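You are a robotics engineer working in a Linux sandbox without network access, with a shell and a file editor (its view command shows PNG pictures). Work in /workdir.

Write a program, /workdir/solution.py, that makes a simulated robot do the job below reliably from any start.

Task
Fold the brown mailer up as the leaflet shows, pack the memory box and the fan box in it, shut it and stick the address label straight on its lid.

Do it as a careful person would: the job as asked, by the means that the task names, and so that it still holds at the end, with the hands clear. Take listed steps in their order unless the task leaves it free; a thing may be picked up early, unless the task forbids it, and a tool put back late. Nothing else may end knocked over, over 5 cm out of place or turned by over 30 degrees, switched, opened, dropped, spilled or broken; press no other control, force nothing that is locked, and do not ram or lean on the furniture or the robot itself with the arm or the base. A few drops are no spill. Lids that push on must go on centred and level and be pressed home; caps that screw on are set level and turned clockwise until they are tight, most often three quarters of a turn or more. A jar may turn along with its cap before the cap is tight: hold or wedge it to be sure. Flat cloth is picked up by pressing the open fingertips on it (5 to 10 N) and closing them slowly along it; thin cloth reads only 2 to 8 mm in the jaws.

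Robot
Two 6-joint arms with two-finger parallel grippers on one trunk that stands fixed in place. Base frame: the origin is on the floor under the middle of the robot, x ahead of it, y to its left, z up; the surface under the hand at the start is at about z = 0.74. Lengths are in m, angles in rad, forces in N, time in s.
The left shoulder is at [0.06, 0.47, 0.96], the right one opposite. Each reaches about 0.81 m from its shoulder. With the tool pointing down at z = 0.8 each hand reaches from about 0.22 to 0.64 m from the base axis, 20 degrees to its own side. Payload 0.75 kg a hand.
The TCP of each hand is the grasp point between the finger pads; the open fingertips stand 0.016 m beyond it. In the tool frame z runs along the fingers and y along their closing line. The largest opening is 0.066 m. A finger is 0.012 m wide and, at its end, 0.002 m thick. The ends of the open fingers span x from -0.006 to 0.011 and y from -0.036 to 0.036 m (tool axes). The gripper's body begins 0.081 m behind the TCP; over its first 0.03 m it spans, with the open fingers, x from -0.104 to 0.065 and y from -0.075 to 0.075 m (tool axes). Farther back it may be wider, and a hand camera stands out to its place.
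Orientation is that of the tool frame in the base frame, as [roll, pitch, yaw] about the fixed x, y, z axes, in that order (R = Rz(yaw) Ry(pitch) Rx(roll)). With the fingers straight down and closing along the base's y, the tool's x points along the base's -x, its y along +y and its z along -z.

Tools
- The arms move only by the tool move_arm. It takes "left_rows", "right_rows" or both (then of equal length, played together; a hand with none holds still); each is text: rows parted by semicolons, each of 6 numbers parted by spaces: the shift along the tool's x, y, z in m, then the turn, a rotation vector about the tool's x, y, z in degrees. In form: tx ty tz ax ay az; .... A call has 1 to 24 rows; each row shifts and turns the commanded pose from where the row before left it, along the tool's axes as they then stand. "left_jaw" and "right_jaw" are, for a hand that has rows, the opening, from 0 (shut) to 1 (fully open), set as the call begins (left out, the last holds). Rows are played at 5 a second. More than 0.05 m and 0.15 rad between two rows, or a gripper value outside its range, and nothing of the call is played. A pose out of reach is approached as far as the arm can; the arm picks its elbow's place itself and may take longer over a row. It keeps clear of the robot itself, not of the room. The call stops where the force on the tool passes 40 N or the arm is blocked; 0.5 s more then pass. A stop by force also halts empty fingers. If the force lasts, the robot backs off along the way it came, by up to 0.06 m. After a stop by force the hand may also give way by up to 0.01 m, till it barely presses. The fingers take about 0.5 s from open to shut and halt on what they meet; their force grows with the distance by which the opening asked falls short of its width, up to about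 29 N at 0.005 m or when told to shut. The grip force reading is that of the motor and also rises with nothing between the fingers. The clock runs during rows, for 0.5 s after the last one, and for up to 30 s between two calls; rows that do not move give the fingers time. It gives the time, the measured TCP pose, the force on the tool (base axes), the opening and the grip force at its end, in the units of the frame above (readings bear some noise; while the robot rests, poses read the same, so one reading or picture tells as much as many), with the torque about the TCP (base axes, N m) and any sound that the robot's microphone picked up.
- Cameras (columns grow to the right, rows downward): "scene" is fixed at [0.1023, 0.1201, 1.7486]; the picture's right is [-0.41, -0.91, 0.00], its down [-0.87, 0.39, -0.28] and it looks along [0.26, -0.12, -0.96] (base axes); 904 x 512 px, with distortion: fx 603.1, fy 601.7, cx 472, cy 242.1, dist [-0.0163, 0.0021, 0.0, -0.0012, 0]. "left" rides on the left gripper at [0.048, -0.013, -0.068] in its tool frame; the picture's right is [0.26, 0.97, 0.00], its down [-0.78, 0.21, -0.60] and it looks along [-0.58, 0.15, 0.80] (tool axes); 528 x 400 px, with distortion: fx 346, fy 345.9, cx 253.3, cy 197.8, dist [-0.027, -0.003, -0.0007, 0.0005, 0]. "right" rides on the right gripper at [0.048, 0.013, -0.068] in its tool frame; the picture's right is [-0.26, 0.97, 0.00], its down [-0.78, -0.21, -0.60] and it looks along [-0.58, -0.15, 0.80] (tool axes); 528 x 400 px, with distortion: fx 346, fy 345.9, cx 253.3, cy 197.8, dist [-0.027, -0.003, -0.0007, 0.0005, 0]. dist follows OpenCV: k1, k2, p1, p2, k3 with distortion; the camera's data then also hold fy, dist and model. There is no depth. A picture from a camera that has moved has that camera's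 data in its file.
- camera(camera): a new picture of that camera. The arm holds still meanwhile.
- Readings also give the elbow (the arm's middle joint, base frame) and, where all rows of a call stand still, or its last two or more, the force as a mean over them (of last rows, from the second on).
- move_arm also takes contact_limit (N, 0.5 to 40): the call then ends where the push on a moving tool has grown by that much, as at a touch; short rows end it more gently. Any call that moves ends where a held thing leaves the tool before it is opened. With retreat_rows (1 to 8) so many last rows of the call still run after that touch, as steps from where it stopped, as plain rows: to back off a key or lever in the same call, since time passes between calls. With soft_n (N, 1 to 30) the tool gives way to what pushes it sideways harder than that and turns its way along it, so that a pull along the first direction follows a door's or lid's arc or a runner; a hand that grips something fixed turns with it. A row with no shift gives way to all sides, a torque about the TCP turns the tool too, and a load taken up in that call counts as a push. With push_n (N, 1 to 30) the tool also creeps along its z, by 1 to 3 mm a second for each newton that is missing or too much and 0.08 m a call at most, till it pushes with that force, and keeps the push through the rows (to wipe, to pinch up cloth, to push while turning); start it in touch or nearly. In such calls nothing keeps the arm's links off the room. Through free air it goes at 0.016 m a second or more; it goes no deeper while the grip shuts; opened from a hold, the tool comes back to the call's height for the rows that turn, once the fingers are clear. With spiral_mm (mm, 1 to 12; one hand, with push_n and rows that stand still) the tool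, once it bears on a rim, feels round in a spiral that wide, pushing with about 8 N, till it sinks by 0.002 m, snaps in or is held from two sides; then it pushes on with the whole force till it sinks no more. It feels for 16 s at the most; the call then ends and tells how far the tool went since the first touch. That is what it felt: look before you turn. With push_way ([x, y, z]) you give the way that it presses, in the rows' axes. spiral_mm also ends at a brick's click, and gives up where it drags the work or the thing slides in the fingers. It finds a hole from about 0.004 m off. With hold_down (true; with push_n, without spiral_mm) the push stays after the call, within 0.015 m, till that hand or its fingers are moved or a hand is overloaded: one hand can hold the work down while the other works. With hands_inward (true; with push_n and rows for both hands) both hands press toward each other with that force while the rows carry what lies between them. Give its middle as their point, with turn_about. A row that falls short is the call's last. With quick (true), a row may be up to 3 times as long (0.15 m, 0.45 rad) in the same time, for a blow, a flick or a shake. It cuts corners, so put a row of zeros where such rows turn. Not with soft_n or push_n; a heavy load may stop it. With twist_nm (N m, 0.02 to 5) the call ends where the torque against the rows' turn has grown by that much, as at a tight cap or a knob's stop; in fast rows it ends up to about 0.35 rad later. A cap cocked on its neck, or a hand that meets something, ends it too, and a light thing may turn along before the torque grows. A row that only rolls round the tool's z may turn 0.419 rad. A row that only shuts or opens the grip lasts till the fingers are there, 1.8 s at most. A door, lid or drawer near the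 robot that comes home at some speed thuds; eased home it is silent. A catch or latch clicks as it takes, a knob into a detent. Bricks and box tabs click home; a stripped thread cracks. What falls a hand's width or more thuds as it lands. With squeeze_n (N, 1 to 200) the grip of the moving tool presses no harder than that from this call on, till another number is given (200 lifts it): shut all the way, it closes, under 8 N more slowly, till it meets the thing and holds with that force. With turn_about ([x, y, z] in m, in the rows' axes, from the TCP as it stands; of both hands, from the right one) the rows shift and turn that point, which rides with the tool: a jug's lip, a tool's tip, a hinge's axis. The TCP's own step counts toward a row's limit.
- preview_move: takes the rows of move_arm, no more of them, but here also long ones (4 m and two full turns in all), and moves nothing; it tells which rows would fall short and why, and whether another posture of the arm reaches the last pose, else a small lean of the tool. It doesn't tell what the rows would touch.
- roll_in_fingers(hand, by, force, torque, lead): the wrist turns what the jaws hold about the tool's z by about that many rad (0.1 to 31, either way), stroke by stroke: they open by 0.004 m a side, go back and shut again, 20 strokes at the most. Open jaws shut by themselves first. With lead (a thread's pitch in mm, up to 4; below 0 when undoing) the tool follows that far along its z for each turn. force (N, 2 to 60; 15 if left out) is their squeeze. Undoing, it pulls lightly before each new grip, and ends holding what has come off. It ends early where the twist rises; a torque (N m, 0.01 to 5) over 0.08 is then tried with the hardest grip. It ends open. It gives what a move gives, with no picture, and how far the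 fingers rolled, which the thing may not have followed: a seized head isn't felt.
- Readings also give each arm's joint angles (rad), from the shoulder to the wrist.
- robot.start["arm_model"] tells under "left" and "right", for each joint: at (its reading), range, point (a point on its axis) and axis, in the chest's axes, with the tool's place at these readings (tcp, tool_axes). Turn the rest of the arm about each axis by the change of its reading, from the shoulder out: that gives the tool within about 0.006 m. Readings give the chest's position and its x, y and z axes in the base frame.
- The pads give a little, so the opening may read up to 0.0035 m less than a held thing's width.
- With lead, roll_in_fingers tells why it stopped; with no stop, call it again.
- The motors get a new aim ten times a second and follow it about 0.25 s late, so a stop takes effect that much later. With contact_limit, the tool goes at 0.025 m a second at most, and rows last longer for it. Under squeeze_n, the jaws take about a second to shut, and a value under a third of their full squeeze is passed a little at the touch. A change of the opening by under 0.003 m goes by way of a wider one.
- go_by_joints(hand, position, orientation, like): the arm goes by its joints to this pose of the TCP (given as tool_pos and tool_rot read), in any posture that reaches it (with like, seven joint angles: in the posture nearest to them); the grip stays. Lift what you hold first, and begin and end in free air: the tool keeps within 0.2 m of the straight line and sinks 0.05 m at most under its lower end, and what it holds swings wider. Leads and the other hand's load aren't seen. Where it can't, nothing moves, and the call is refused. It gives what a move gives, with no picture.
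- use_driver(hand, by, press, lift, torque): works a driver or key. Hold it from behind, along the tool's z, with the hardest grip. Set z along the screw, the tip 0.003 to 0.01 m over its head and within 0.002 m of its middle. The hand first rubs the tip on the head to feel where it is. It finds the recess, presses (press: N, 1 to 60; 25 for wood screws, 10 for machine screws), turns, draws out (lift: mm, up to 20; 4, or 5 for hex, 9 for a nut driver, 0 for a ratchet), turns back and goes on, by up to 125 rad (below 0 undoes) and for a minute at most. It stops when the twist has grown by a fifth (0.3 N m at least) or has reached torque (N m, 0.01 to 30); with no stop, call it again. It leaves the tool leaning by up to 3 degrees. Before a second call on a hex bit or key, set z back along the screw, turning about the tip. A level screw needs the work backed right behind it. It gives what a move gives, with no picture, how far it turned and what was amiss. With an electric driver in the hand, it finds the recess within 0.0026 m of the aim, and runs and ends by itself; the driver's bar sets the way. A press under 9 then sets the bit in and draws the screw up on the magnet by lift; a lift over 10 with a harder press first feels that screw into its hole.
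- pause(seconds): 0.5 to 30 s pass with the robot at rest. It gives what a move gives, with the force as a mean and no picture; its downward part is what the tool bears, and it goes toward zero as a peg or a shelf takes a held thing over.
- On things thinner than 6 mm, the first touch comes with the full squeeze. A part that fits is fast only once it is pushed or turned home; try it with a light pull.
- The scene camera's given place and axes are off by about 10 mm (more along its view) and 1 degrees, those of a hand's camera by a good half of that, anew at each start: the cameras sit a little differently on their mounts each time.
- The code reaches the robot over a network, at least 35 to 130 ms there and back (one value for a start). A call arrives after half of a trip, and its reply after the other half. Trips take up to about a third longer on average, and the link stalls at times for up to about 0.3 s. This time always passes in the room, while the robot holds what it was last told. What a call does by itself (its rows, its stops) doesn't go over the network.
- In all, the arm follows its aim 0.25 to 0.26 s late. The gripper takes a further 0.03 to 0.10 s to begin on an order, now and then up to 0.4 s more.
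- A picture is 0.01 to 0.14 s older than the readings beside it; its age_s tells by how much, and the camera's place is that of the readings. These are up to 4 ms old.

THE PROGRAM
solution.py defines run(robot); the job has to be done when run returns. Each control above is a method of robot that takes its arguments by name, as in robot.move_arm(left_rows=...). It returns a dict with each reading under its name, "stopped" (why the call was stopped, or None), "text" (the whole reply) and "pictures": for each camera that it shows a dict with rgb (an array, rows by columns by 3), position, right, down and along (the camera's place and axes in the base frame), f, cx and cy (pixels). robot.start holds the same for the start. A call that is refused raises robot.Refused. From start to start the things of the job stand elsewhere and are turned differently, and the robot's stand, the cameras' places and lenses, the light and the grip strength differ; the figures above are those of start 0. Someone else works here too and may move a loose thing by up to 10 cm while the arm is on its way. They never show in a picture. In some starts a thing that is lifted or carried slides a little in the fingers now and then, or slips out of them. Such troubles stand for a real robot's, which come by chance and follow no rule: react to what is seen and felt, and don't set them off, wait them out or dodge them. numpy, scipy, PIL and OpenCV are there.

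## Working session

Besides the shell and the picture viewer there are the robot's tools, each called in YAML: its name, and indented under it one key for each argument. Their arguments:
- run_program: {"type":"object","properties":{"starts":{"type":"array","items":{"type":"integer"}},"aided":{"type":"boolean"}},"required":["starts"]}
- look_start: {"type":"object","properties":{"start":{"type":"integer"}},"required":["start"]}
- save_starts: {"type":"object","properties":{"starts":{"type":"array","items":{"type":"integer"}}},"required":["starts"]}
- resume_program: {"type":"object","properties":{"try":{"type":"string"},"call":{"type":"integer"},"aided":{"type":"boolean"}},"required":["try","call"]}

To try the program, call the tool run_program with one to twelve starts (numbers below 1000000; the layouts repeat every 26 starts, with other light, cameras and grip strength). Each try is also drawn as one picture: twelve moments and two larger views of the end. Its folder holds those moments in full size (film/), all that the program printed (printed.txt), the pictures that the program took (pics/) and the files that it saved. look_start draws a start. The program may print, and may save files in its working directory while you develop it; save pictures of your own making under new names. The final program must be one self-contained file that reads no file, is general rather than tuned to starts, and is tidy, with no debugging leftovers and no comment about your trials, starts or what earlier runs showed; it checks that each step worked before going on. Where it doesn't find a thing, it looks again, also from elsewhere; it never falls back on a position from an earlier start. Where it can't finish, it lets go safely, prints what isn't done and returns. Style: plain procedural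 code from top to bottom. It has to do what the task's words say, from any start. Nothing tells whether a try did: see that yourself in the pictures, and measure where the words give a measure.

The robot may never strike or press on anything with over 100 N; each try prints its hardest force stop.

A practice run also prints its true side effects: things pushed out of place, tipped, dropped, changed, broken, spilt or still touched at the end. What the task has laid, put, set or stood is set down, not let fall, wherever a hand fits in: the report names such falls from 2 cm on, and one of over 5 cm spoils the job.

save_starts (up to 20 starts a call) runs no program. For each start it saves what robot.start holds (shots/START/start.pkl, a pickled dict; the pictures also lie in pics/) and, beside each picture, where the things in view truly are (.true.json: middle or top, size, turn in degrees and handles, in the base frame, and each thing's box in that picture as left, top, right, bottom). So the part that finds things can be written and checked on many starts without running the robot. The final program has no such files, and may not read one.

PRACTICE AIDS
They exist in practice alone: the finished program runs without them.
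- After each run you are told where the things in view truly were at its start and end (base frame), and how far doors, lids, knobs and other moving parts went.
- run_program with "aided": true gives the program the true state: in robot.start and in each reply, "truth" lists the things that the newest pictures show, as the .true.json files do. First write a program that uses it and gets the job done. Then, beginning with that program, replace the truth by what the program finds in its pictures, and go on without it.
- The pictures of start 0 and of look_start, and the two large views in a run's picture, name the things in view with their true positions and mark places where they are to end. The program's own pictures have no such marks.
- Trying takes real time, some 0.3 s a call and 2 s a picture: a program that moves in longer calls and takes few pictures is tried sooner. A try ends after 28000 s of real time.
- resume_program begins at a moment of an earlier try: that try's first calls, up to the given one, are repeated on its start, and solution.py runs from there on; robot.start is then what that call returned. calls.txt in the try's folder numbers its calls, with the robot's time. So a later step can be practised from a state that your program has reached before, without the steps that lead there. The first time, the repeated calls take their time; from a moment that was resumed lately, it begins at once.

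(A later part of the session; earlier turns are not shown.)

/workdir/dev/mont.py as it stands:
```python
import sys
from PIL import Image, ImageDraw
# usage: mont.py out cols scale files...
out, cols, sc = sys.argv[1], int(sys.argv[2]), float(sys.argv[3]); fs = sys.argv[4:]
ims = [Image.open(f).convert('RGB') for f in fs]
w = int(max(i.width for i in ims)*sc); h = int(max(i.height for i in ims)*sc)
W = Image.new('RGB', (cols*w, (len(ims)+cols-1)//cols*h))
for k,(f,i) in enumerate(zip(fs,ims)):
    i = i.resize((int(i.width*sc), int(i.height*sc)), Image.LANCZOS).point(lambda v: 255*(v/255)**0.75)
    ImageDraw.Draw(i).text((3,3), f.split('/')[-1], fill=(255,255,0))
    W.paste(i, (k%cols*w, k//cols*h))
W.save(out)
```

```bash
cd /workdir && python3 dev/mont.py /tmp/a.png 4 0.7 runs/092_start281/pics/{492,495,575,578,581,593,596,599,602,605,617,620,623,638,644,677}_left.png; python3 dev/mont.py /tmp/b.png 4 0.7 runs/092_start289/pics/{329,332,345,348,385,388,451,454}_left.png runs/092_start285/pics/{743,746,757,761,782,785,796,799,830,904,907,910}_left.png; sed -n '312,362p' runs/092_start289/calls.txt | tr '\n' '|'; echo; sed -n 2036,2307p solution.py
```

```text
312 647.6 s pause|313 648.7 s move_arm|314 655.3 s pause|315 656.4 s move_arm|316 657.4 s move_arm|317 658.7 s move_arm|318 660.8 s move_arm|319 663.4 s move_arm|320 664.9 s move_arm|321 665.9 s move_arm|322 666.8 s move_arm|323 668.6 s move_arm|324 670.2 s move_arm|325 671.3 s move_arm|326 672.3 s move_arm|327 674.0 s move_arm|328 675.4 s move_arm|329 676.5 s move_arm|330 677.5 s move_arm|331 679.2 s move_arm|332 680.6 s move_arm|333 681.8 s move_arm|334 682.7 s go_by_joints|335 686.9 s move_arm|336 688.0 s pause|337 688.0 s camera|338 691.8 s move_arm|339 692.8 s pause|340 692.9 s camera|341 695.8 s move_arm|342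 699.9 s move_arm|343 701.0 s pause|344 701.0 s camera|345 703.6 s move_arm|346 704.6 s pause|347 704.7 s camera|348 706.7 s move_arm|349 708.5 s move_arm|350 709.5 s pause|351 709.5 s camera|352 713.5 s move_arm|353 714.6 s pause|354 714.6 s camera|355 716.2 s move_arm|356 720.8 s move_arm|357 722.0 s pause|358 722.0 s camera|359 726.0 s move_arm|360 727.1 s pause|361 727.1 s camera|362 729.2 s move_arm|
def fold_right_wing():
    while creases['right wing'] < 88:
        turn_right_side_out()
        fold_wing(R, ON_LEFT_WALL)


def hold_beside_lid():
    """The right fingertips must lie far enough on the wall not to slip off, and yet stay out of the wing's way."""
    u = best = 87.5
    for _ in range(4):
        let_up()
        hold_down((u, -10, 75))
        look()
        miss = apply(inv(mailer['pose']), where(R)[:3, 3])[0] - best
        if -2 < miss < 2.5 and where(R)[2, 3] > 65:
            return
        u -= np.clip(0.7 * miss, -2, 2)
    raise Failed('the right hand does not come to lie on the wall')


FORK = 50
SHUT = dict.fromkeys(('back', 'lid', 'tuck', 'left wing', 'right wing'), 90.)


def on_tuck(lid, tuck, reach):
    tip = apply(panel({**creases, 'back': 88, 'lid': lid + 2, 'tuck': tuck}, 'tuck'), (-20, 234 + reach, 0))
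    lean = max(-10, lid - np.degrees(np.arccos((reach * sin(tuck) + 2) / FORK)))
    return mailer['pose'] @ tool(tip, 180, lean, 90) @ shift(0, FORK / 2, 0)


def on_lid(lid, lean):
    tip = apply(panel({**creases, 'back': 90, 'lid': lid}, 'lid'), (-20, 191, 0))
    return mailer['pose'] @ tool(tip, 180, lean, 90) @ shift(0, -FORK / 2, 0)


def lid_angle():
    return creases['lid'] + creases['back'] - 90


def lower_lid():
    """The open fingers straddle the fold: one keeps the tuck flap bent in while the other presses the lid down."""
    stages = np.maximum([(-20, creases['tuck'] - 8, 33), (10, 75, 33), (16, 92, 36), (28, 104, 42), (45, 112, 42),
                         (55, 113, 42), (65, 109, 42)], (lid_angle(), 0, 0))
    travel(L, above(on_tuck(*stages[0]), 30), FORK, [on_tuck(*stage) for stage in stages])
    for first, last in zip(stages, stages[1:]):
        move(L, *[on_tuck(*stage) for stage in np.linspace(first, last, 6)], step=12)
        if apart(where(L), on_tuck(*last)) > 17:
            raise Failed('the lid sticks')
        if last[0] > 40:
            settle(L, on_tuck(*last), 3)
        if last[0] < 50 and where(R)[2, 3] < 65:
            raise Failed('the right hand has slipped off the wall')
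    move(L, on_lid(68, 14), step=3, angle=3)


def press_lid():
    """Until the lid has been seen to stay down, the hands keep out of all the room where it can swing."""
    move(L, on_lid(80, 0), on_lid(91, -10), step=3, angle=3)
    bear(L, 8)
    wait(8)
    let_up()
    move(L, above(aim(L), 40), step=5, press=0 * UP)
    move(L, above(aim(L), 95), step=12)
    obstacles['swing'] = hull(apply(mailer['pose'], solid(oblong(-85, 85, -60, 60), 0, 180)))
    creases.update(SHUT)


def is_shut():
    return lid_angle() > 74


def shut():
    while not is_shut():
        if lid_angle() < 25:
            fold_right_wing()
            if creases['left wing'] < 20 or apart(mailer['pose'], off_edge(*SHUTTING)) > 45:
                bring_tray(off_edge(*SHUTTING))
        if creases['left wing'] < 88:
            fold_wing(L, ON_RIGHT_WALL)
        elif creases['tuck'] < 45 and lid_angle() < 25:
            with attempt('tuck'):
                hold_down(ON_RIGHT_WALL)
                bend('tuck', [bite(-56, 277, toward, up) for toward in (-20, -32, -45) for up in (1, -1)], 100, 7)
        else:
            with attempt('lid', 'tuck'):
                if lid_angle() < 62:
                    hold_beside_lid()
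                    lower_lid()
                else:
                    travel(L, above(on_lid(62, 14), 15), FORK)
                press_lid()
            obstacles.pop('swing', None)
    creases.update(SHUT)


# ---------------------------------------------------------------- the label

LABEL_PLACE = shift(19.6, 0, 70)


def push_to_labelling():
    """Pushes the shut mailer into the right hand's reach. It runs a little ahead of the fingers and turns less."""
    place = off_edge(*LABELLING)
    fingers, last = tool((-101, -14, 25), 180, 25, 0), place @ spot(-9, 5, 3)
    while mailer['pose'][1, 3] > place[1, 3] + 20:
        with attempt('floor'):
            stand_back()
            travel(L, mailer['pose'] @ shift(-15, 0, 0) @ fingers, 66)
            move(L, *[T @ fingers for T in through([mailer['pose'], mailer['pose'], last], 6, 2)], step=6)
            move(L, behind(aim(L), 40))
            mailer['pose'] = place


def at_label_end(fingers, pitch, lift, gap):
    """The lower finger under the label's free end, which it has bent up by the angle lift."""
    end = things['feeder'] @ shift(5, -33 - 24 * cos(lift), 75 + 24 * sin(lift))
    return end @ turn((-1, 0, 0), pitch) @ shift(0, 11, gap / 2) @ fingers


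def peeling(fingers, pitch, last):
    """The poses with which the hand gets under the label's end, bends it up, and draws the label off."""
    under = at_label_end(fingers, pitch, -5, 36)
    ahead = make(-15 * things['feeder'][:3, 1]) @ under
    return ([above(ahead, 27), ahead, under],
            [at_label_end(fingers, pitch, lift, 36) for lift in np.linspace(5, pitch - 5, 7)],
            [things['feeder'] @ shift(5, v, 75) @ turn((-1, 0, 0), angle) @ shift(0, -46 - v, 1.5) @ fingers
             for angle, v in np.linspace((pitch, -33), (last, 62), 16)])


def over_lid(fingers, height):
    """The hand at this height over the lid, with the label's far end lying at the lid's back edge."""
    return (mailer['pose'] @ shift(21, 57 - np.sqrt(100 ** 2 - height ** 2), 70 + height)
            @ turn((-1, 0, 0), max(18, 26 - height / 5)) @ fingers)


def peel_label():
    """Peels the label off by its free end; tells how the fingers stand to it."""
    def margin(way):
        courses = through(sum(peeling(*way), []), 8, 3), [over_lid(way[0], height) for height in (50, 5)]
        return min(*[ease(R, poses, 36, ['feeder', 'other arm', *PANELS]) for poses in courses], 10)

    stances = [shift(0, 0, -1.5) @ bite(0, 0, toward, hand_up) for toward in (120, 133, 106, 94) for hand_up in (1, -1)]
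    fingers, pitch, last = max(((stance, *angles) for angles in product((55, 60, 65), (36, 52))
                                for stance in stances), key=margin)
    (over, ahead, under), lifting, drawing = peeling(fingers, pitch, last)
    travel(R, over, 36, through([over, ahead, under, *lifting, *drawing], 8, 3))
    move(R, ahead, step=6)
    settle(R, under, 1.5)
    move(R, *lifting)
    for gap in (26, 16, 7):
        move(R, at_label_end(fingers, pitch, pitch - 5, gap), step=3, jaw=gap)
    grip(R, 0)
    move(R, *drawing, above(drawing[-1], 25), step=4)
    arm[R]['load'] = apply(inv(fingers), skin((-43, 33), (0, 100), (-25, 0)))
    return fingers


def dab(u, v, height=69):
    return mailer['pose'] @ LABEL_PLACE @ tool((u, v, height - 70), 180, 25, 0)


def press_shut():
    """Bears on the front of the lid for a while; tells whether it has gone all the way down."""
    travel(L, dab(-20, -42, 110), 0)
    move(L, dab(-20, -42, 66), step=4)
    bear(L, 8)
    wait(6)
    down = where(L)[2, 3] < 75
    move(L, dab(-20, -42, 100), step=5, press=0 * UP)
    return down


def see_label(*poses):
    """Finds the label near one of these poses."""
    for _ in range(3):
        view = view_of(L, apply(poses[0], solid(oblong(-60, 60, -80, 80), 0)), (220, 270), 12)
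        score, seen = max((search([view], 'label', pose, 25, 24) for pose in poses), key=lambda found: found[0])
        if score > LOOKS['label'][1]:
            return seen
    raise Failed('the label is not seen')


def lay_label(fingers):
    """Lowers the label onto the lid, far end first; the left hand holds it there while the right one lets go."""
    hover, place = above(over_lid(fingers, 50), 22), mailer['pose'] @ LABEL_PLACE
    travel(R, above(hover, 25))
    arm[R]['load'] = np.zeros((0, 3))
    settle(R, hover)
    seen = see_label(*[place @ shift(0, -30, 72) @ turn((-1, 0, 0), droop) @ shift(0, 42, 0)
                       for droop in (32, 26, 38, 20)])
    righting = level(place @ shift(0, 7, 0)) @ inv(level(seen)) @ make((where(R) - hover)[:3, 3] * (1, 1, 0))
    travel(L, behind(dab(0, 20), 90), 0)
    settle(R, righting @ above(hover, -10))
    righting = aim(R) @ inv(above(hover, -10))
    move(R, *[righting @ over_lid(fingers, height) for height in (50, 40, 30, 20, 10, 5)], step=3)
    move(L, dab(0, 20, 80))
    move(L, dab(0, 20), step=4)
    bear(L, 6)
    grip(R, 14)
    move(R, make(-24 * mailer['pose'][:3, 1] + 3 * UP) @ aim(R), step=3)
    move(R, above(aim(R), 40))
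    move(L, dab(0, 20, 82), step=5, press=0 * UP)


def press_label():
    """Dabs the label down all over; rubbing would drag the mailer along."""
    for u, count in ((0, 8), (-26, 4), (26, 4)):
        for v in np.linspace(48, -46, count):
            move(L, dab(u, v, 80))
            move(L, *[dab(u, v)] * 3, step=5, press=-6 * UP)
            move(L, dab(u, v, 80), step=7, press=0 * UP)


def stick_label():
    press_shut()
    stuck = False
    while not stuck:
        with attempt():
            if locate(R, 'feeder'):
                lay_label(peel_label())
                stuck = True
    park(R)
    press_label()


def finish():
    """Presses the lid home once more. The label then shows whether the lid lies level."""
    for _ in range(3):
        down = press_shut()
        look()
        seen = see_label(*[mailer['pose'] @ turn((-1, 0, 0), gape, (0, 56, 70)) @ LABEL_PLACE for gape in (0, 15, 30)])
        if askew(level(seen), mailer['pose']) > 6:
            raise Failed('the label lies askew')
        if down and askew(seen, level(seen)) < 5:
            return
    raise Failed('the lid does not stay down')


# ---------------------------------------------------------------- the job

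STEPS = [(find_mailer, 'find the mailer'),
         (find_things, 'find the boxes and the label'),
         (make_room, 'make room for folding'),
         (fold_front, 'fold the front wall'),
         (fold_back, 'fold the back wall'),
         (fold_left_ears, 'fold the left ears'),
         (fold_left_side, 'fold the left side'),
         (fold_right_ears, 'fold the right ears'),
         (fold_right_side, 'fold the right side'),
         (fold_right_wing, 'fold the right wing'),
         (pack, 'pack the boxes'),
         (shut, 'shut the lid'),
         (push_to_labelling, 'bring the mailer to the label'),
         (stick_label, 'stick the label on'),
         (finish, 'make sure that the lid is down and the label straight')]


def run(robot):
    begin(robot)
    for done, (step, _) in enumerate(STEPS):
        now['tries'] = 12
        try:
            step()
        except (Failed, robot.Refused) as trouble:
            print('Stopped: %s. Not done: %s.' % (trouble, '; '.join(text for _, text in STEPS[done:])))
            for hand in arm:
                take_over(hand)
                back_off(hand)
            break
    for hand in arm:
        with suppress(Failed, robot.Refused):
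            park(hand)
```

View /tmp/a.png

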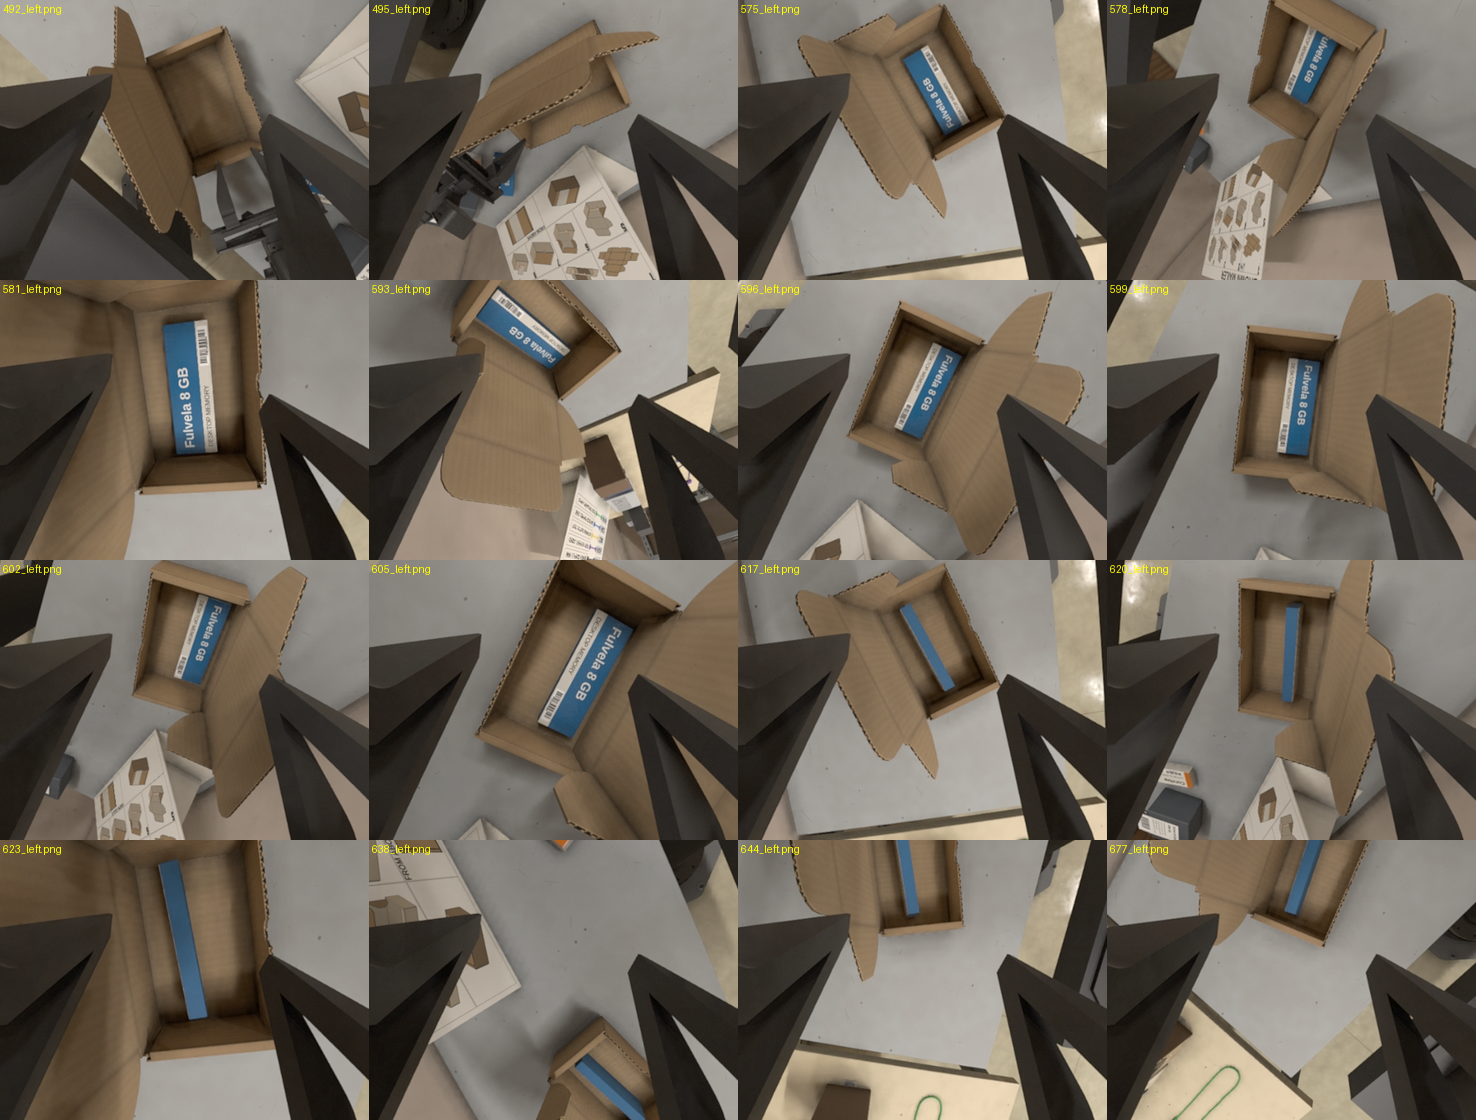

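View /tmp/b.png

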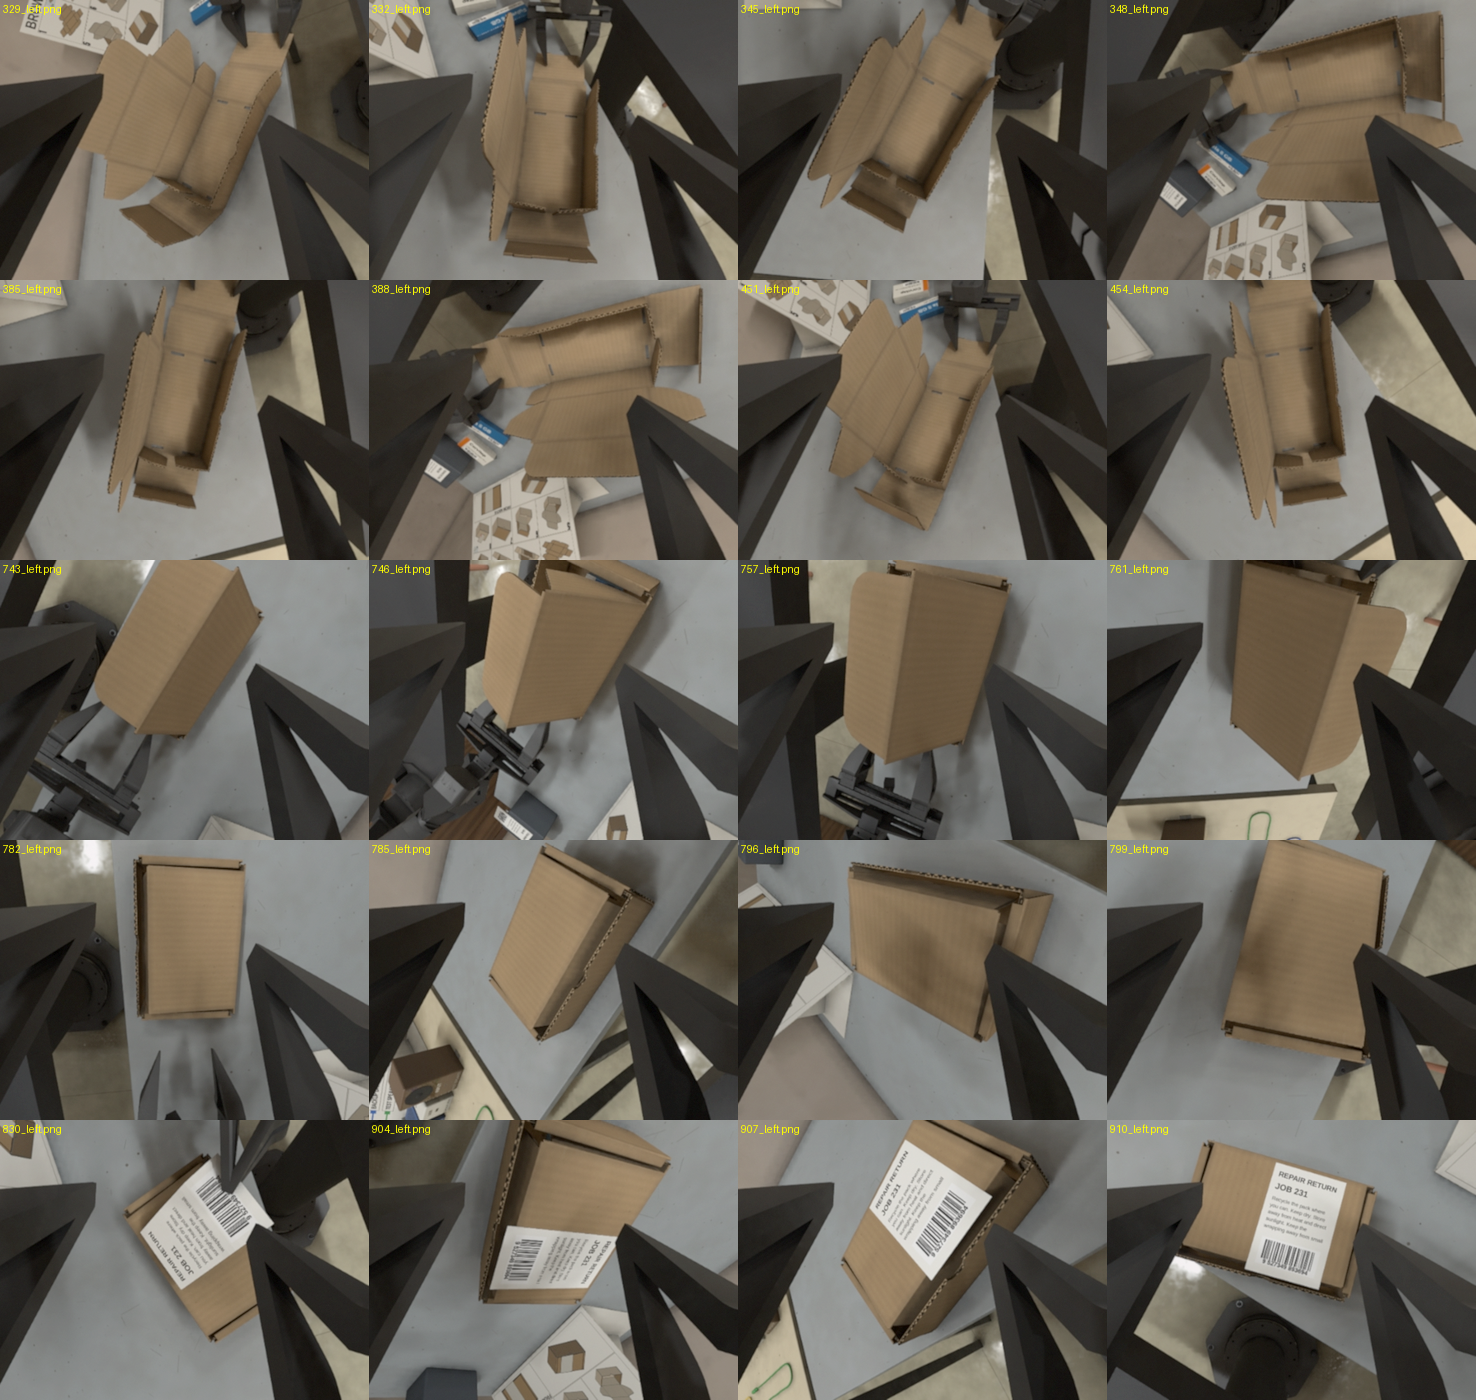

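```bash
cd /workdir && sed -n 676,751p solution.py; sed -n 840,860p solution.py; sed -n 1085,1149p solution.py; sed -n 1288,1349p solution.py; sed -n 238,279p solution.py; ls runs/090_start*/ | head -30; cat dev/dbg.py | head -60
```

```text
def develop(hand, picture):
    """A picture as warmth (red over blue) and whiteness, both as logarithms, and where no arm hides it."""
    lens = np.array([[picture['f'], 0, picture['cx']], [0, picture['fy'], picture['cy']], [0, 0, 1]])
    rgb = cv2.undistort(np.float32(picture['rgb']), lens, np.array(picture['dist'], float))
    red, _, blue = cv2.split(np.log(cv2.GaussianBlur(rgb, (0, 0), 0.7) + 2))
    view = {'hand': hand, 'lens': lens, 'colour': np.dstack([red - blue, np.minimum(red, blue)]),
            'q': backward(hand, stated_pose(picture) @ inv(arm[hand]['mount']), read_joints(hand))}
    view['brown'] = view['colour'] @ np.float32([1, 0.15])
    seen = np.ones(red.shape, np.uint8)
    for sign in (1, -1):
        fill(seen, project(view, inv(mount(hand)), (FINGER + (0, width(hand) / 2, 0)) * (1, sign, 1)), 0)
    other = apply(inv(camera(view)), arm_points(OTHER[hand], read_joints(OTHER[hand]), width(OTHER[hand])))
    for pixel, depth in zip(project(view, np.eye(4), other), other[:, 2]):
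        if depth > 30:
            cv2.circle(seen, (int(pixel[0]), int(pixel[1])), int(12 * lens[0, 0] / depth), 0, -1)
    margin = 21 if 'brown' in mailer else 41
    view['seen'] = np.float32(cv2.erode(seen, np.ones((margin, margin), np.uint8)))
    return view


TABLE_HALF = (255, 480)

# How things look from above: the height of their top, the likeness that counts as finding them,
# and patches with their warmth and whiteness over those of the table.
LOOKS = {
    'blank': (3, 0, [(outline, 0.5, 0) for *_, outline in PANELS.values()]),
    'table': (0, 0.2, [(oblong(-255, 255, -480, 480), -0.3, 0)]),
    'leaflet': (0, 0.22, [(oblong(-210, 210, 0, 70), 0, 0.4)]),
    'memory box': (17, 0.45, [(oblong(-70, 70, -10, 23), -1.4, -1.2), (oblong(-70, 70, -23, -10), 0, 0.3),
                              (oblong(-62, 26, 1, 12), -0.7, -0.4)]),
    'fan box': (22, 0.47, [(oblong(-47.5, -35, -26, 26), 1.8, -1.5), (oblong(-35, 47.5, -26, 26), 0.1, 0.6)]),
    'feeder': (75, 0.55, [(oblong(-38, 38, -57, 57), 0, 0.7), (oblong(-26, 26, -46, -24), 0, 0.3)]),
    'label': (0, 0.4, [(oblong(-38, 38, -57, 57), -0.5, 0.7), (oblong(-26, 26, -46, -24), -0.5, 0.3)])}


def contrast(colour, seen):
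    def blur(image):
        return cv2.GaussianBlur(image, (0, 0), 2.5)

    seen = np.dstack([seen, seen])
    return np.tanh((colour - blur(colour * seen) / (blur(seen) + 1e-4)) * np.float32([4, 6])) * seen


def match(views, name, near, reach, turns, cell):
    """Slides and turns a thing's look over the views, laid flat around a pose. Gives the likeness and the pose."""
    height, _, patches = LOOKS[name]
    r = int(max(np.hypot(*corner) for outline, *_ in patches for corner in outline) / cell) + 6
    n = r + np.int32(np.broadcast_to(reach, 2) / cell)
    drawing = np.zeros((10 * r + 5, 10 * r + 5, 2), np.float32)
    for outline, *colour in patches:
        fill(drawing, 5 * (np.array(outline) / cell + r) + 2, colour)
    drawing = cv2.resize(drawing, (2 * r + 1,) * 2, interpolation=cv2.INTER_AREA)
    drawing = contrast(drawing, np.ones_like(drawing[..., 0]))
    flat, count = 0, 0
    for view in views:
        warp = view['lens'] @ (inv(camera(view)) @ near @ shift(*-n * cell, height))[:3, [0, 1, 3]]
        colour, seen = (cv2.warpPerspective(view[key], warp * (cell, cell, 1), 2 * n + 1,
                                            flags=cv2.WARP_INVERSE_MAP + cv2.INTER_LINEAR)
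                        for key in ('colour', 'seen'))
        seen = np.float32(seen > 0.99)
        flat, count = flat + contrast(colour, seen), count + seen
    flat /= np.maximum(count, 1)[..., None]
    found = []
    for angle in turns:
        turned = cv2.warpAffine(drawing, cv2.getRotationMatrix2D((r, r), -float(angle), 1), (2 * r + 1,) * 2)
        _, score, _, place = cv2.minMaxLoc(cv2.matchTemplate(flat, turned, cv2.TM_CCORR))
        likeness = score / np.linalg.norm(turned) / np.linalg.norm(drawing)
        found.append((likeness, *(np.array(place) + r - n) * cell, angle))
    score, *place = max(found)
    return score, near @ spot(*place)


def search(views, name, near, reach, swing=180):
    score, rough = match(views, name, near, reach, np.arange(-swing, swing + 1, 6), 3)
    return score, match(views, name, rough, 9, np.arange(-6, 6.1, 0.5), 1)[1]

def picture(hand):
    wait(0.5)
    return develop(hand, now['robot'].camera(camera=hand)['pictures'][hand])


def view_from(hand, T):
    with suppress(Failed):
        travel(hand, T, 66)
    return picture(hand)


def view_of(hand, points, distances, tilt):
    for lean in (0, 15, 30, 45):
        options = viewpoints(hand, points, np.add(distances, (0, 2 * lean)), tilt + lean, 10)
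        if options:
            return view_from(hand, min(options, key=lambda option: span(option[1], arm[hand]['q']))[0])
    raise Failed('the %s hand finds no place to look from' % hand)


# ---------------------------------------------------------------- following the mailer

            off = fit_errors(views)
            if off.max() < 7:
                return views
            views.pop(off.argmax())
    raise Failed('the pictures of the blank do not agree')


# ---------------------------------------------------------------- finding the other things

BOXES = ('memory box', 'fan box')
SHAPES = {'memory box': skin((-70, 70), (-23, 23), (0, 17)),
          'fan box': skin((-48, 48), (-26, 26), (0, 22)),
          'feeder': skin((-60, 60), (-33, 85), (0, 75)),
          'leaflet': np.r_[solid(oblong(-210, 210, 0, 195), 0), solid(oblong(-210, 210, 130, 195), 265)]}
things = {}


def note(name, pose):
    things[name] = pose
    obstacles[name] = hull(apply(pose, SHAPES[name]))


def on_table(points, over=0):
    return np.all(np.abs(apply(inv(things['table']), points))[:, :2] < np.add(TABLE_HALF, over))


def find_leaflet(views):
    """The leaflet's foot gives its distance and turn; its leaning sheet, how far it reaches to the sides."""
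    _, foot = match(views, 'leaflet', things['table'] @ spot(40, -240, -90), (18, 75), np.arange(-15, 15.1, 1.5), 3)
    score, sheet = match(views, 'leaflet', foot @ turn((1, 0, 0), 62), (54, 15), [0], 3)
    return score, foot @ shift((inv(foot) @ sheet)[0, 3], 0, 0)


def survey(*names):
    """Looks over the table until all these things are found."""
    names = list(names)
    for hand, places in 2 * ((R, [(470, 60), (450, -90), (420, -240)]), (L, [(440, 100), (430, 260), (400, 450)]),
                             (R, [(330, 0), (540, -60), (330, -220), (500, -340)])):
        park(OTHER[hand])
        places = places + (things['table'][:2, 3] - (500, 130)) / 2
        views = [view_of(hand, area(x, y, 170), (380, 450), 15) for x, y in places]
        middle = spot(430, places[1][1], 0)
        for name in names[:]:
            score, pose = find_leaflet(views) if name == 'leaflet' else search(views, name, middle, 360)
            if score > LOOKS[name][1] and (name == 'leaflet' or on_table(apply(pose, SHAPES[name]), 20)):
                note(name, pose)
                names.remove(name)
        if not names:
            return
    raise Failed('not found: ' + ', '.join(names))


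def locate(hand, name):
    """Looks straight down on a thing; tells whether it still lies where it was thought to."""
    park(OTHER[hand])
    before = things[name]
    view = view_of(hand, apply(before, 1.3 * SHAPES[name]), (230, 280), 8)
    score, pose = search([view], name, before, 40, 30)
    if score > LOOKS[name][1]:
        note(name, pose)
        return apart(before, pose) < 25
    survey(name)
    return False



ON_FLAP, ON_LEFT_WALL, ON_RIGHT_WALL = (203, -5, 6), (-80, -5, 74), (81, -8, 74)
TIPPING, PACKING = spot(400, 280, 105), spot(446, 400, -71)
SHUTTING, LABELLING = (375, 235, -97), (388, 168, -68)


def off_edge(x, y, yaw, room=62):
    """A place for the mailer, moved as far from the table's front edge as it needs to be."""
    return spot(max(x, things['table'][0, 3] - TABLE_HALF[0] + room), y, yaw)


def flat_place(x):
    """A place for the flat blank that is clear of the wall and leaves the left hand room at the table's end."""
    return spot(*np.minimum(things['table'][:2, 3] + (-44, 218), (x, 355)), -90)


def left_out():
    y = min(things['table'][1, 3] + 186, 290)
    return off_edge(412, y, heading((412, y, 0) - SHOULDER[L]) - 90, 88)


def right_out():
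    return off_edge(385, 270 if things['table'][0, 3] > 470 else min(things['table'][1, 3] + 172, 270), 68)


def lies_at(place):
    return apart(mailer['pose'], place) < 18 and askew(mailer['pose'], place) < 8


def slope(name):
    return np.degrees(np.arccos(np.clip(panel(creases, name)[2, 2], -1, 1)))


def let_up():
    if now.pop('holding', False):
        move(R, above(aim(R), 11), step=4, press=0 * UP)
        move(R, above(behind(aim(R), 30), 5))


def stand_back():
    let_up()
    park(R)


def hold_down(point):
    """The right hand presses on the flat flap or lays its fingers across a finished wall."""
    p = apply(mailer['pose'], point)
    way = heading(p - SHOULDER[R] if point == ON_FLAP else -point[0] * mailer['pose'][:, 0])
    T = max((tool(p, way + 180, tilt, way) for tilt in ((45, 35, 25) if point == ON_FLAP else (69,))),
            key=lambda T: min(slack(posture(R, T)[None]), 10))
    if now.get('holding') != point or apart(where(R), T) > (20 if point == ON_FLAP else 7):
        let_up()
        if clearances(R, [posture(R, T)])['other arm'] < 20 and width(L) > 10:
            park(L)
        travel(R, above(behind(T, 30), 14), {ON_FLAP: 66, ON_LEFT_WALL: 50}.get(point, 60))
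        now['holding'] = point
        settle(R, above(T, 9), 2)
        move(R, above(aim(R), -9), step=5)
    if not arm[R]['press'].any():
        bear(R, 22 if point == ON_FLAP else 18)




def lag(q, way):
    """How far the joints stay behind their command, from friction and from the arm's weight."""
    s, c = np.sin([q[1] + q[2], q[3], q[4]]), np.cos([q[1] + q[2], q[3], q[4]])
    elbow = 3.09 * s[0] + 0.54 * (s[0] * c[2] + c[0] * c[1] * s[2])
    shoulder = 5.82 * np.sin(q[1] + BEND) + elbow
    stick = np.array([4.6, 2.6 + 1.65 * abs(shoulder), 3 * elbow, 3.5, 3, 6.7])
    sag = np.array([0, 2.4 * shoulder + 2, 4.3 * elbow, -8.6 * s.prod(), -2, 0])
    return (stick * way - sag) / 1000


def give(hand, q, push):
    """How far the joints yield when the fingertips push with this force."""
    tips = np.array([(forward(hand, q + dq) @ TIP)[:3, 3] for dq in np.r_[np.eye(6), np.zeros((1, 6))] * 1e-3])
    return (tips[:6] - tips[6]) @ push / STIFFNESS


def take_over(hand):
    q = read_joints(hand)
    arm[hand].update(command=q, q=np.clip(q, LOW + 0.02, HIGH - 0.02), way=np.zeros(6), press=0 * UP, exact=False)


def begin(robot):
    now.update(robot=robot, reply=robot.start, clicks=0)
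    for hand in arm:
        arm[hand].update(errors=np.zeros(17), load=np.zeros((0, 3)),
                         mount=inv(read_pose(hand)) @ stated_pose(robot.start['pictures'][hand]))
        take_over(hand)


def commands_for(hand, joints, press):
    a = arm[hand]
    commands = [a['command']]
    for q, push in zip(joints, np.linspace(a['press'], press, len(joints) + 1)[1:]):
        change = q - a['q'] + give(hand, q, push - a['press'])
        a.update(way=np.clip(a['way'] + 300 * change, -1, 1), q=q, press=push)
        commands.append(np.clip(q + lag(q, a['way']) + give(hand, q, push), LOW - 0.015, HIGH + 0.015))
    a['command'] = commands[-1]
    return commands


runs/090_start231/:
calls.txt
data.pkl
film
film.png
log.txt
pics
printed.txt
solution.py
state_find_mailer.pkl
state_find_things.pkl
state_finish.pkl
state_fold_back.pkl
state_fold_front.pkl
state_fold_left_ears.pkl
state_fold_left_side.pkl
state_fold_right_ears.pkl
state_fold_right_side.pkl
state_fold_right_wing.pkl
state_make_room.pkl
state_pack.pkl
state_push_to_labelling.pkl
state_shut.pkl
state_stick_label.pkl

runs/090_start257/:
calls.txt
data.pkl
film
film.png

import pickle, copy, base64, zlib, time, traceback
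np.set_printoptions(precision=1, suppress=True, linewidth=250)
MOCK = False; DATA = []; OVERRIDE = False
def log(*a, **k):
    with open('log.txt', 'a') as f: print(*a, file=f, **k)
_print = print
def print(*a, **k): return _print(*a, **k) if k or a[0] == 'FAILED' else log('>>', *a)
def force(hand): return np.array(now['reply'][hand + '_ft_force'])
def fmt(v): return '(' + ','.join('%.0f' % a for a in v) + ')'
def xyw(T): return '(%.1f,%.1f,%.1f)' % (*T[:2, 3], heading(T[:, 0]))
def short(n): return ''.join(w[0] for w in n.split())
def tell(tag='', hands=(L,)):
    M = inv(mailer['pose'])
    log(f"  #{now.get('calls',0)} {tag}", *[f"{h[0]}{fmt((M @ where(h))[:3,3])}e{fmt(M[:3,:3] @ (where(h) - aim(h))[:3,3])}F{fmt(M[:3,:3] @ force(h))}w{width(h):.1f}" for h in hands], *news())
def news():
    out = []; told = now.setdefault('told', {})
    if 'T' not in now: return out
    D = inv(mailer['pose']) @ true_thing('brown mailer'); t = now['T']['brown mailer']
    if np.hypot(*D[:2, 3]) > 2.5 or abs(heading(D[:, 0])) > 1.5 or t['tilt'] > 1: out.append('M' + fmt((*D[:2, 3], heading(D[:, 0]))) + 't%d' % t['tilt'])
    for n in PANELS:
        t = now['T'].get('brown mailer ' + TRUE.get(n, n))
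        if t and abs(t['now'] - told.get(n, 0)) > 3: told[n] = t['now']; out.append('%s=%.0f' % (short(n), t['now']))
    t = now['T'].get('address label')
    if t and t['centre'][1] > 0: D = inv(true_thing('brown mailer')) @ true_thing('address label'); out.append('label' + xyw(D) + 'z%.0f t%.0f' % (t['centre'][2] * 1000 - 740, t['tilt']))
    return out
def tips(h):
    T = inv(mailer['pose']) @ where(h); return ' tips z %.1f %.1f' % tuple(apply(T, [(0, -width(h) / 2, 0), (0, width(h) / 2, 0)])[:, 2])
def snap(c): return now['robot'].camera(camera=c)
class Counted:
    def __init__(self, robot): self.robot = robot; self.start = robot.start; self.Refused = robot.Refused
    def __getattr__(self, name):
        def call(**k):
            r = getattr(self.robot, name)(**k); now['calls'] = now.get('calls', 0) + 1; now['clock'] = r.get('clock', now.get('clock'))
            for t in r.get('truth') or []: now.setdefault('T', {})[t['name']] = dict(t, at=now['calls'])
            odd = {a: str(v)[:110] for a, v in r.items() if not a.startswith(('left_', 'right_', 'chest', 'stops so', 'stopped in')) and 'allow a turn' not in a and a not in ('text', 'clock', 'pictures', 'truth') and v}
            if odd and name != 'camera': log('  !!', now['calls'], odd)
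            return r
        return call
_develop = develop
def develop(hand, picture):
    v = _develop(hand, picture); v['call'] = now.get('calls'); v['pic'] = {k: x for k, x in picture.items() if k != 'rgb'}
    v['reply'] = {k: x for k, x in now['reply'].items() if k.startswith(('left_', 'right_'))}; now['shots'] = now.get('shots', 0) + 1
    if not MOCK: v['png'] = cv2.imencode('.png', picture['rgb'])[1]
    return v
def keep(kind, views, **k):
    if MOCK: return
    with open('data.pkl', 'ab') as f:
        pickle.dump(dict(k, kind=kind, views=[{a: v[a] for a in ('hand', 'call', 'pic', 'reply', 'png')} if not v.get('kept') else {'call': v['call']} for v in views], arm=arm, T=now.get('T'), G=now.get('G'), calls=now['calls'],
                         mailer={a: b for a, b in mailer.items() if a != 'frame'}, creases=creases, things=things), f)
    for v in views: v['kept'] = True
def true_thing(n):
    t = now['T'][n]; return now.get('G', np.eye(4)) @ spot(t['centre'][0] * 1000, t['centre'][1] * 1000, t['yaw'])
def gauge():
    if 'T' not in now: return
    A, B = [], []
    for n, (_, p, out, o) in PANELS.items():
        t = now['T'].get('brown mailer ' + TRUE.get(n, n))
        if t and 'ear' not in n and 'wing' not in n: A.append((*p, 0)); B.append(np.array(t['pivot'][:2]) * 1000)
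    M = true_thing('brown mailer'); x = least_squares(lambda x: (apply(M @ spot(*x), A)[:, :2] - B).ravel(), np.zeros(3)).x
```

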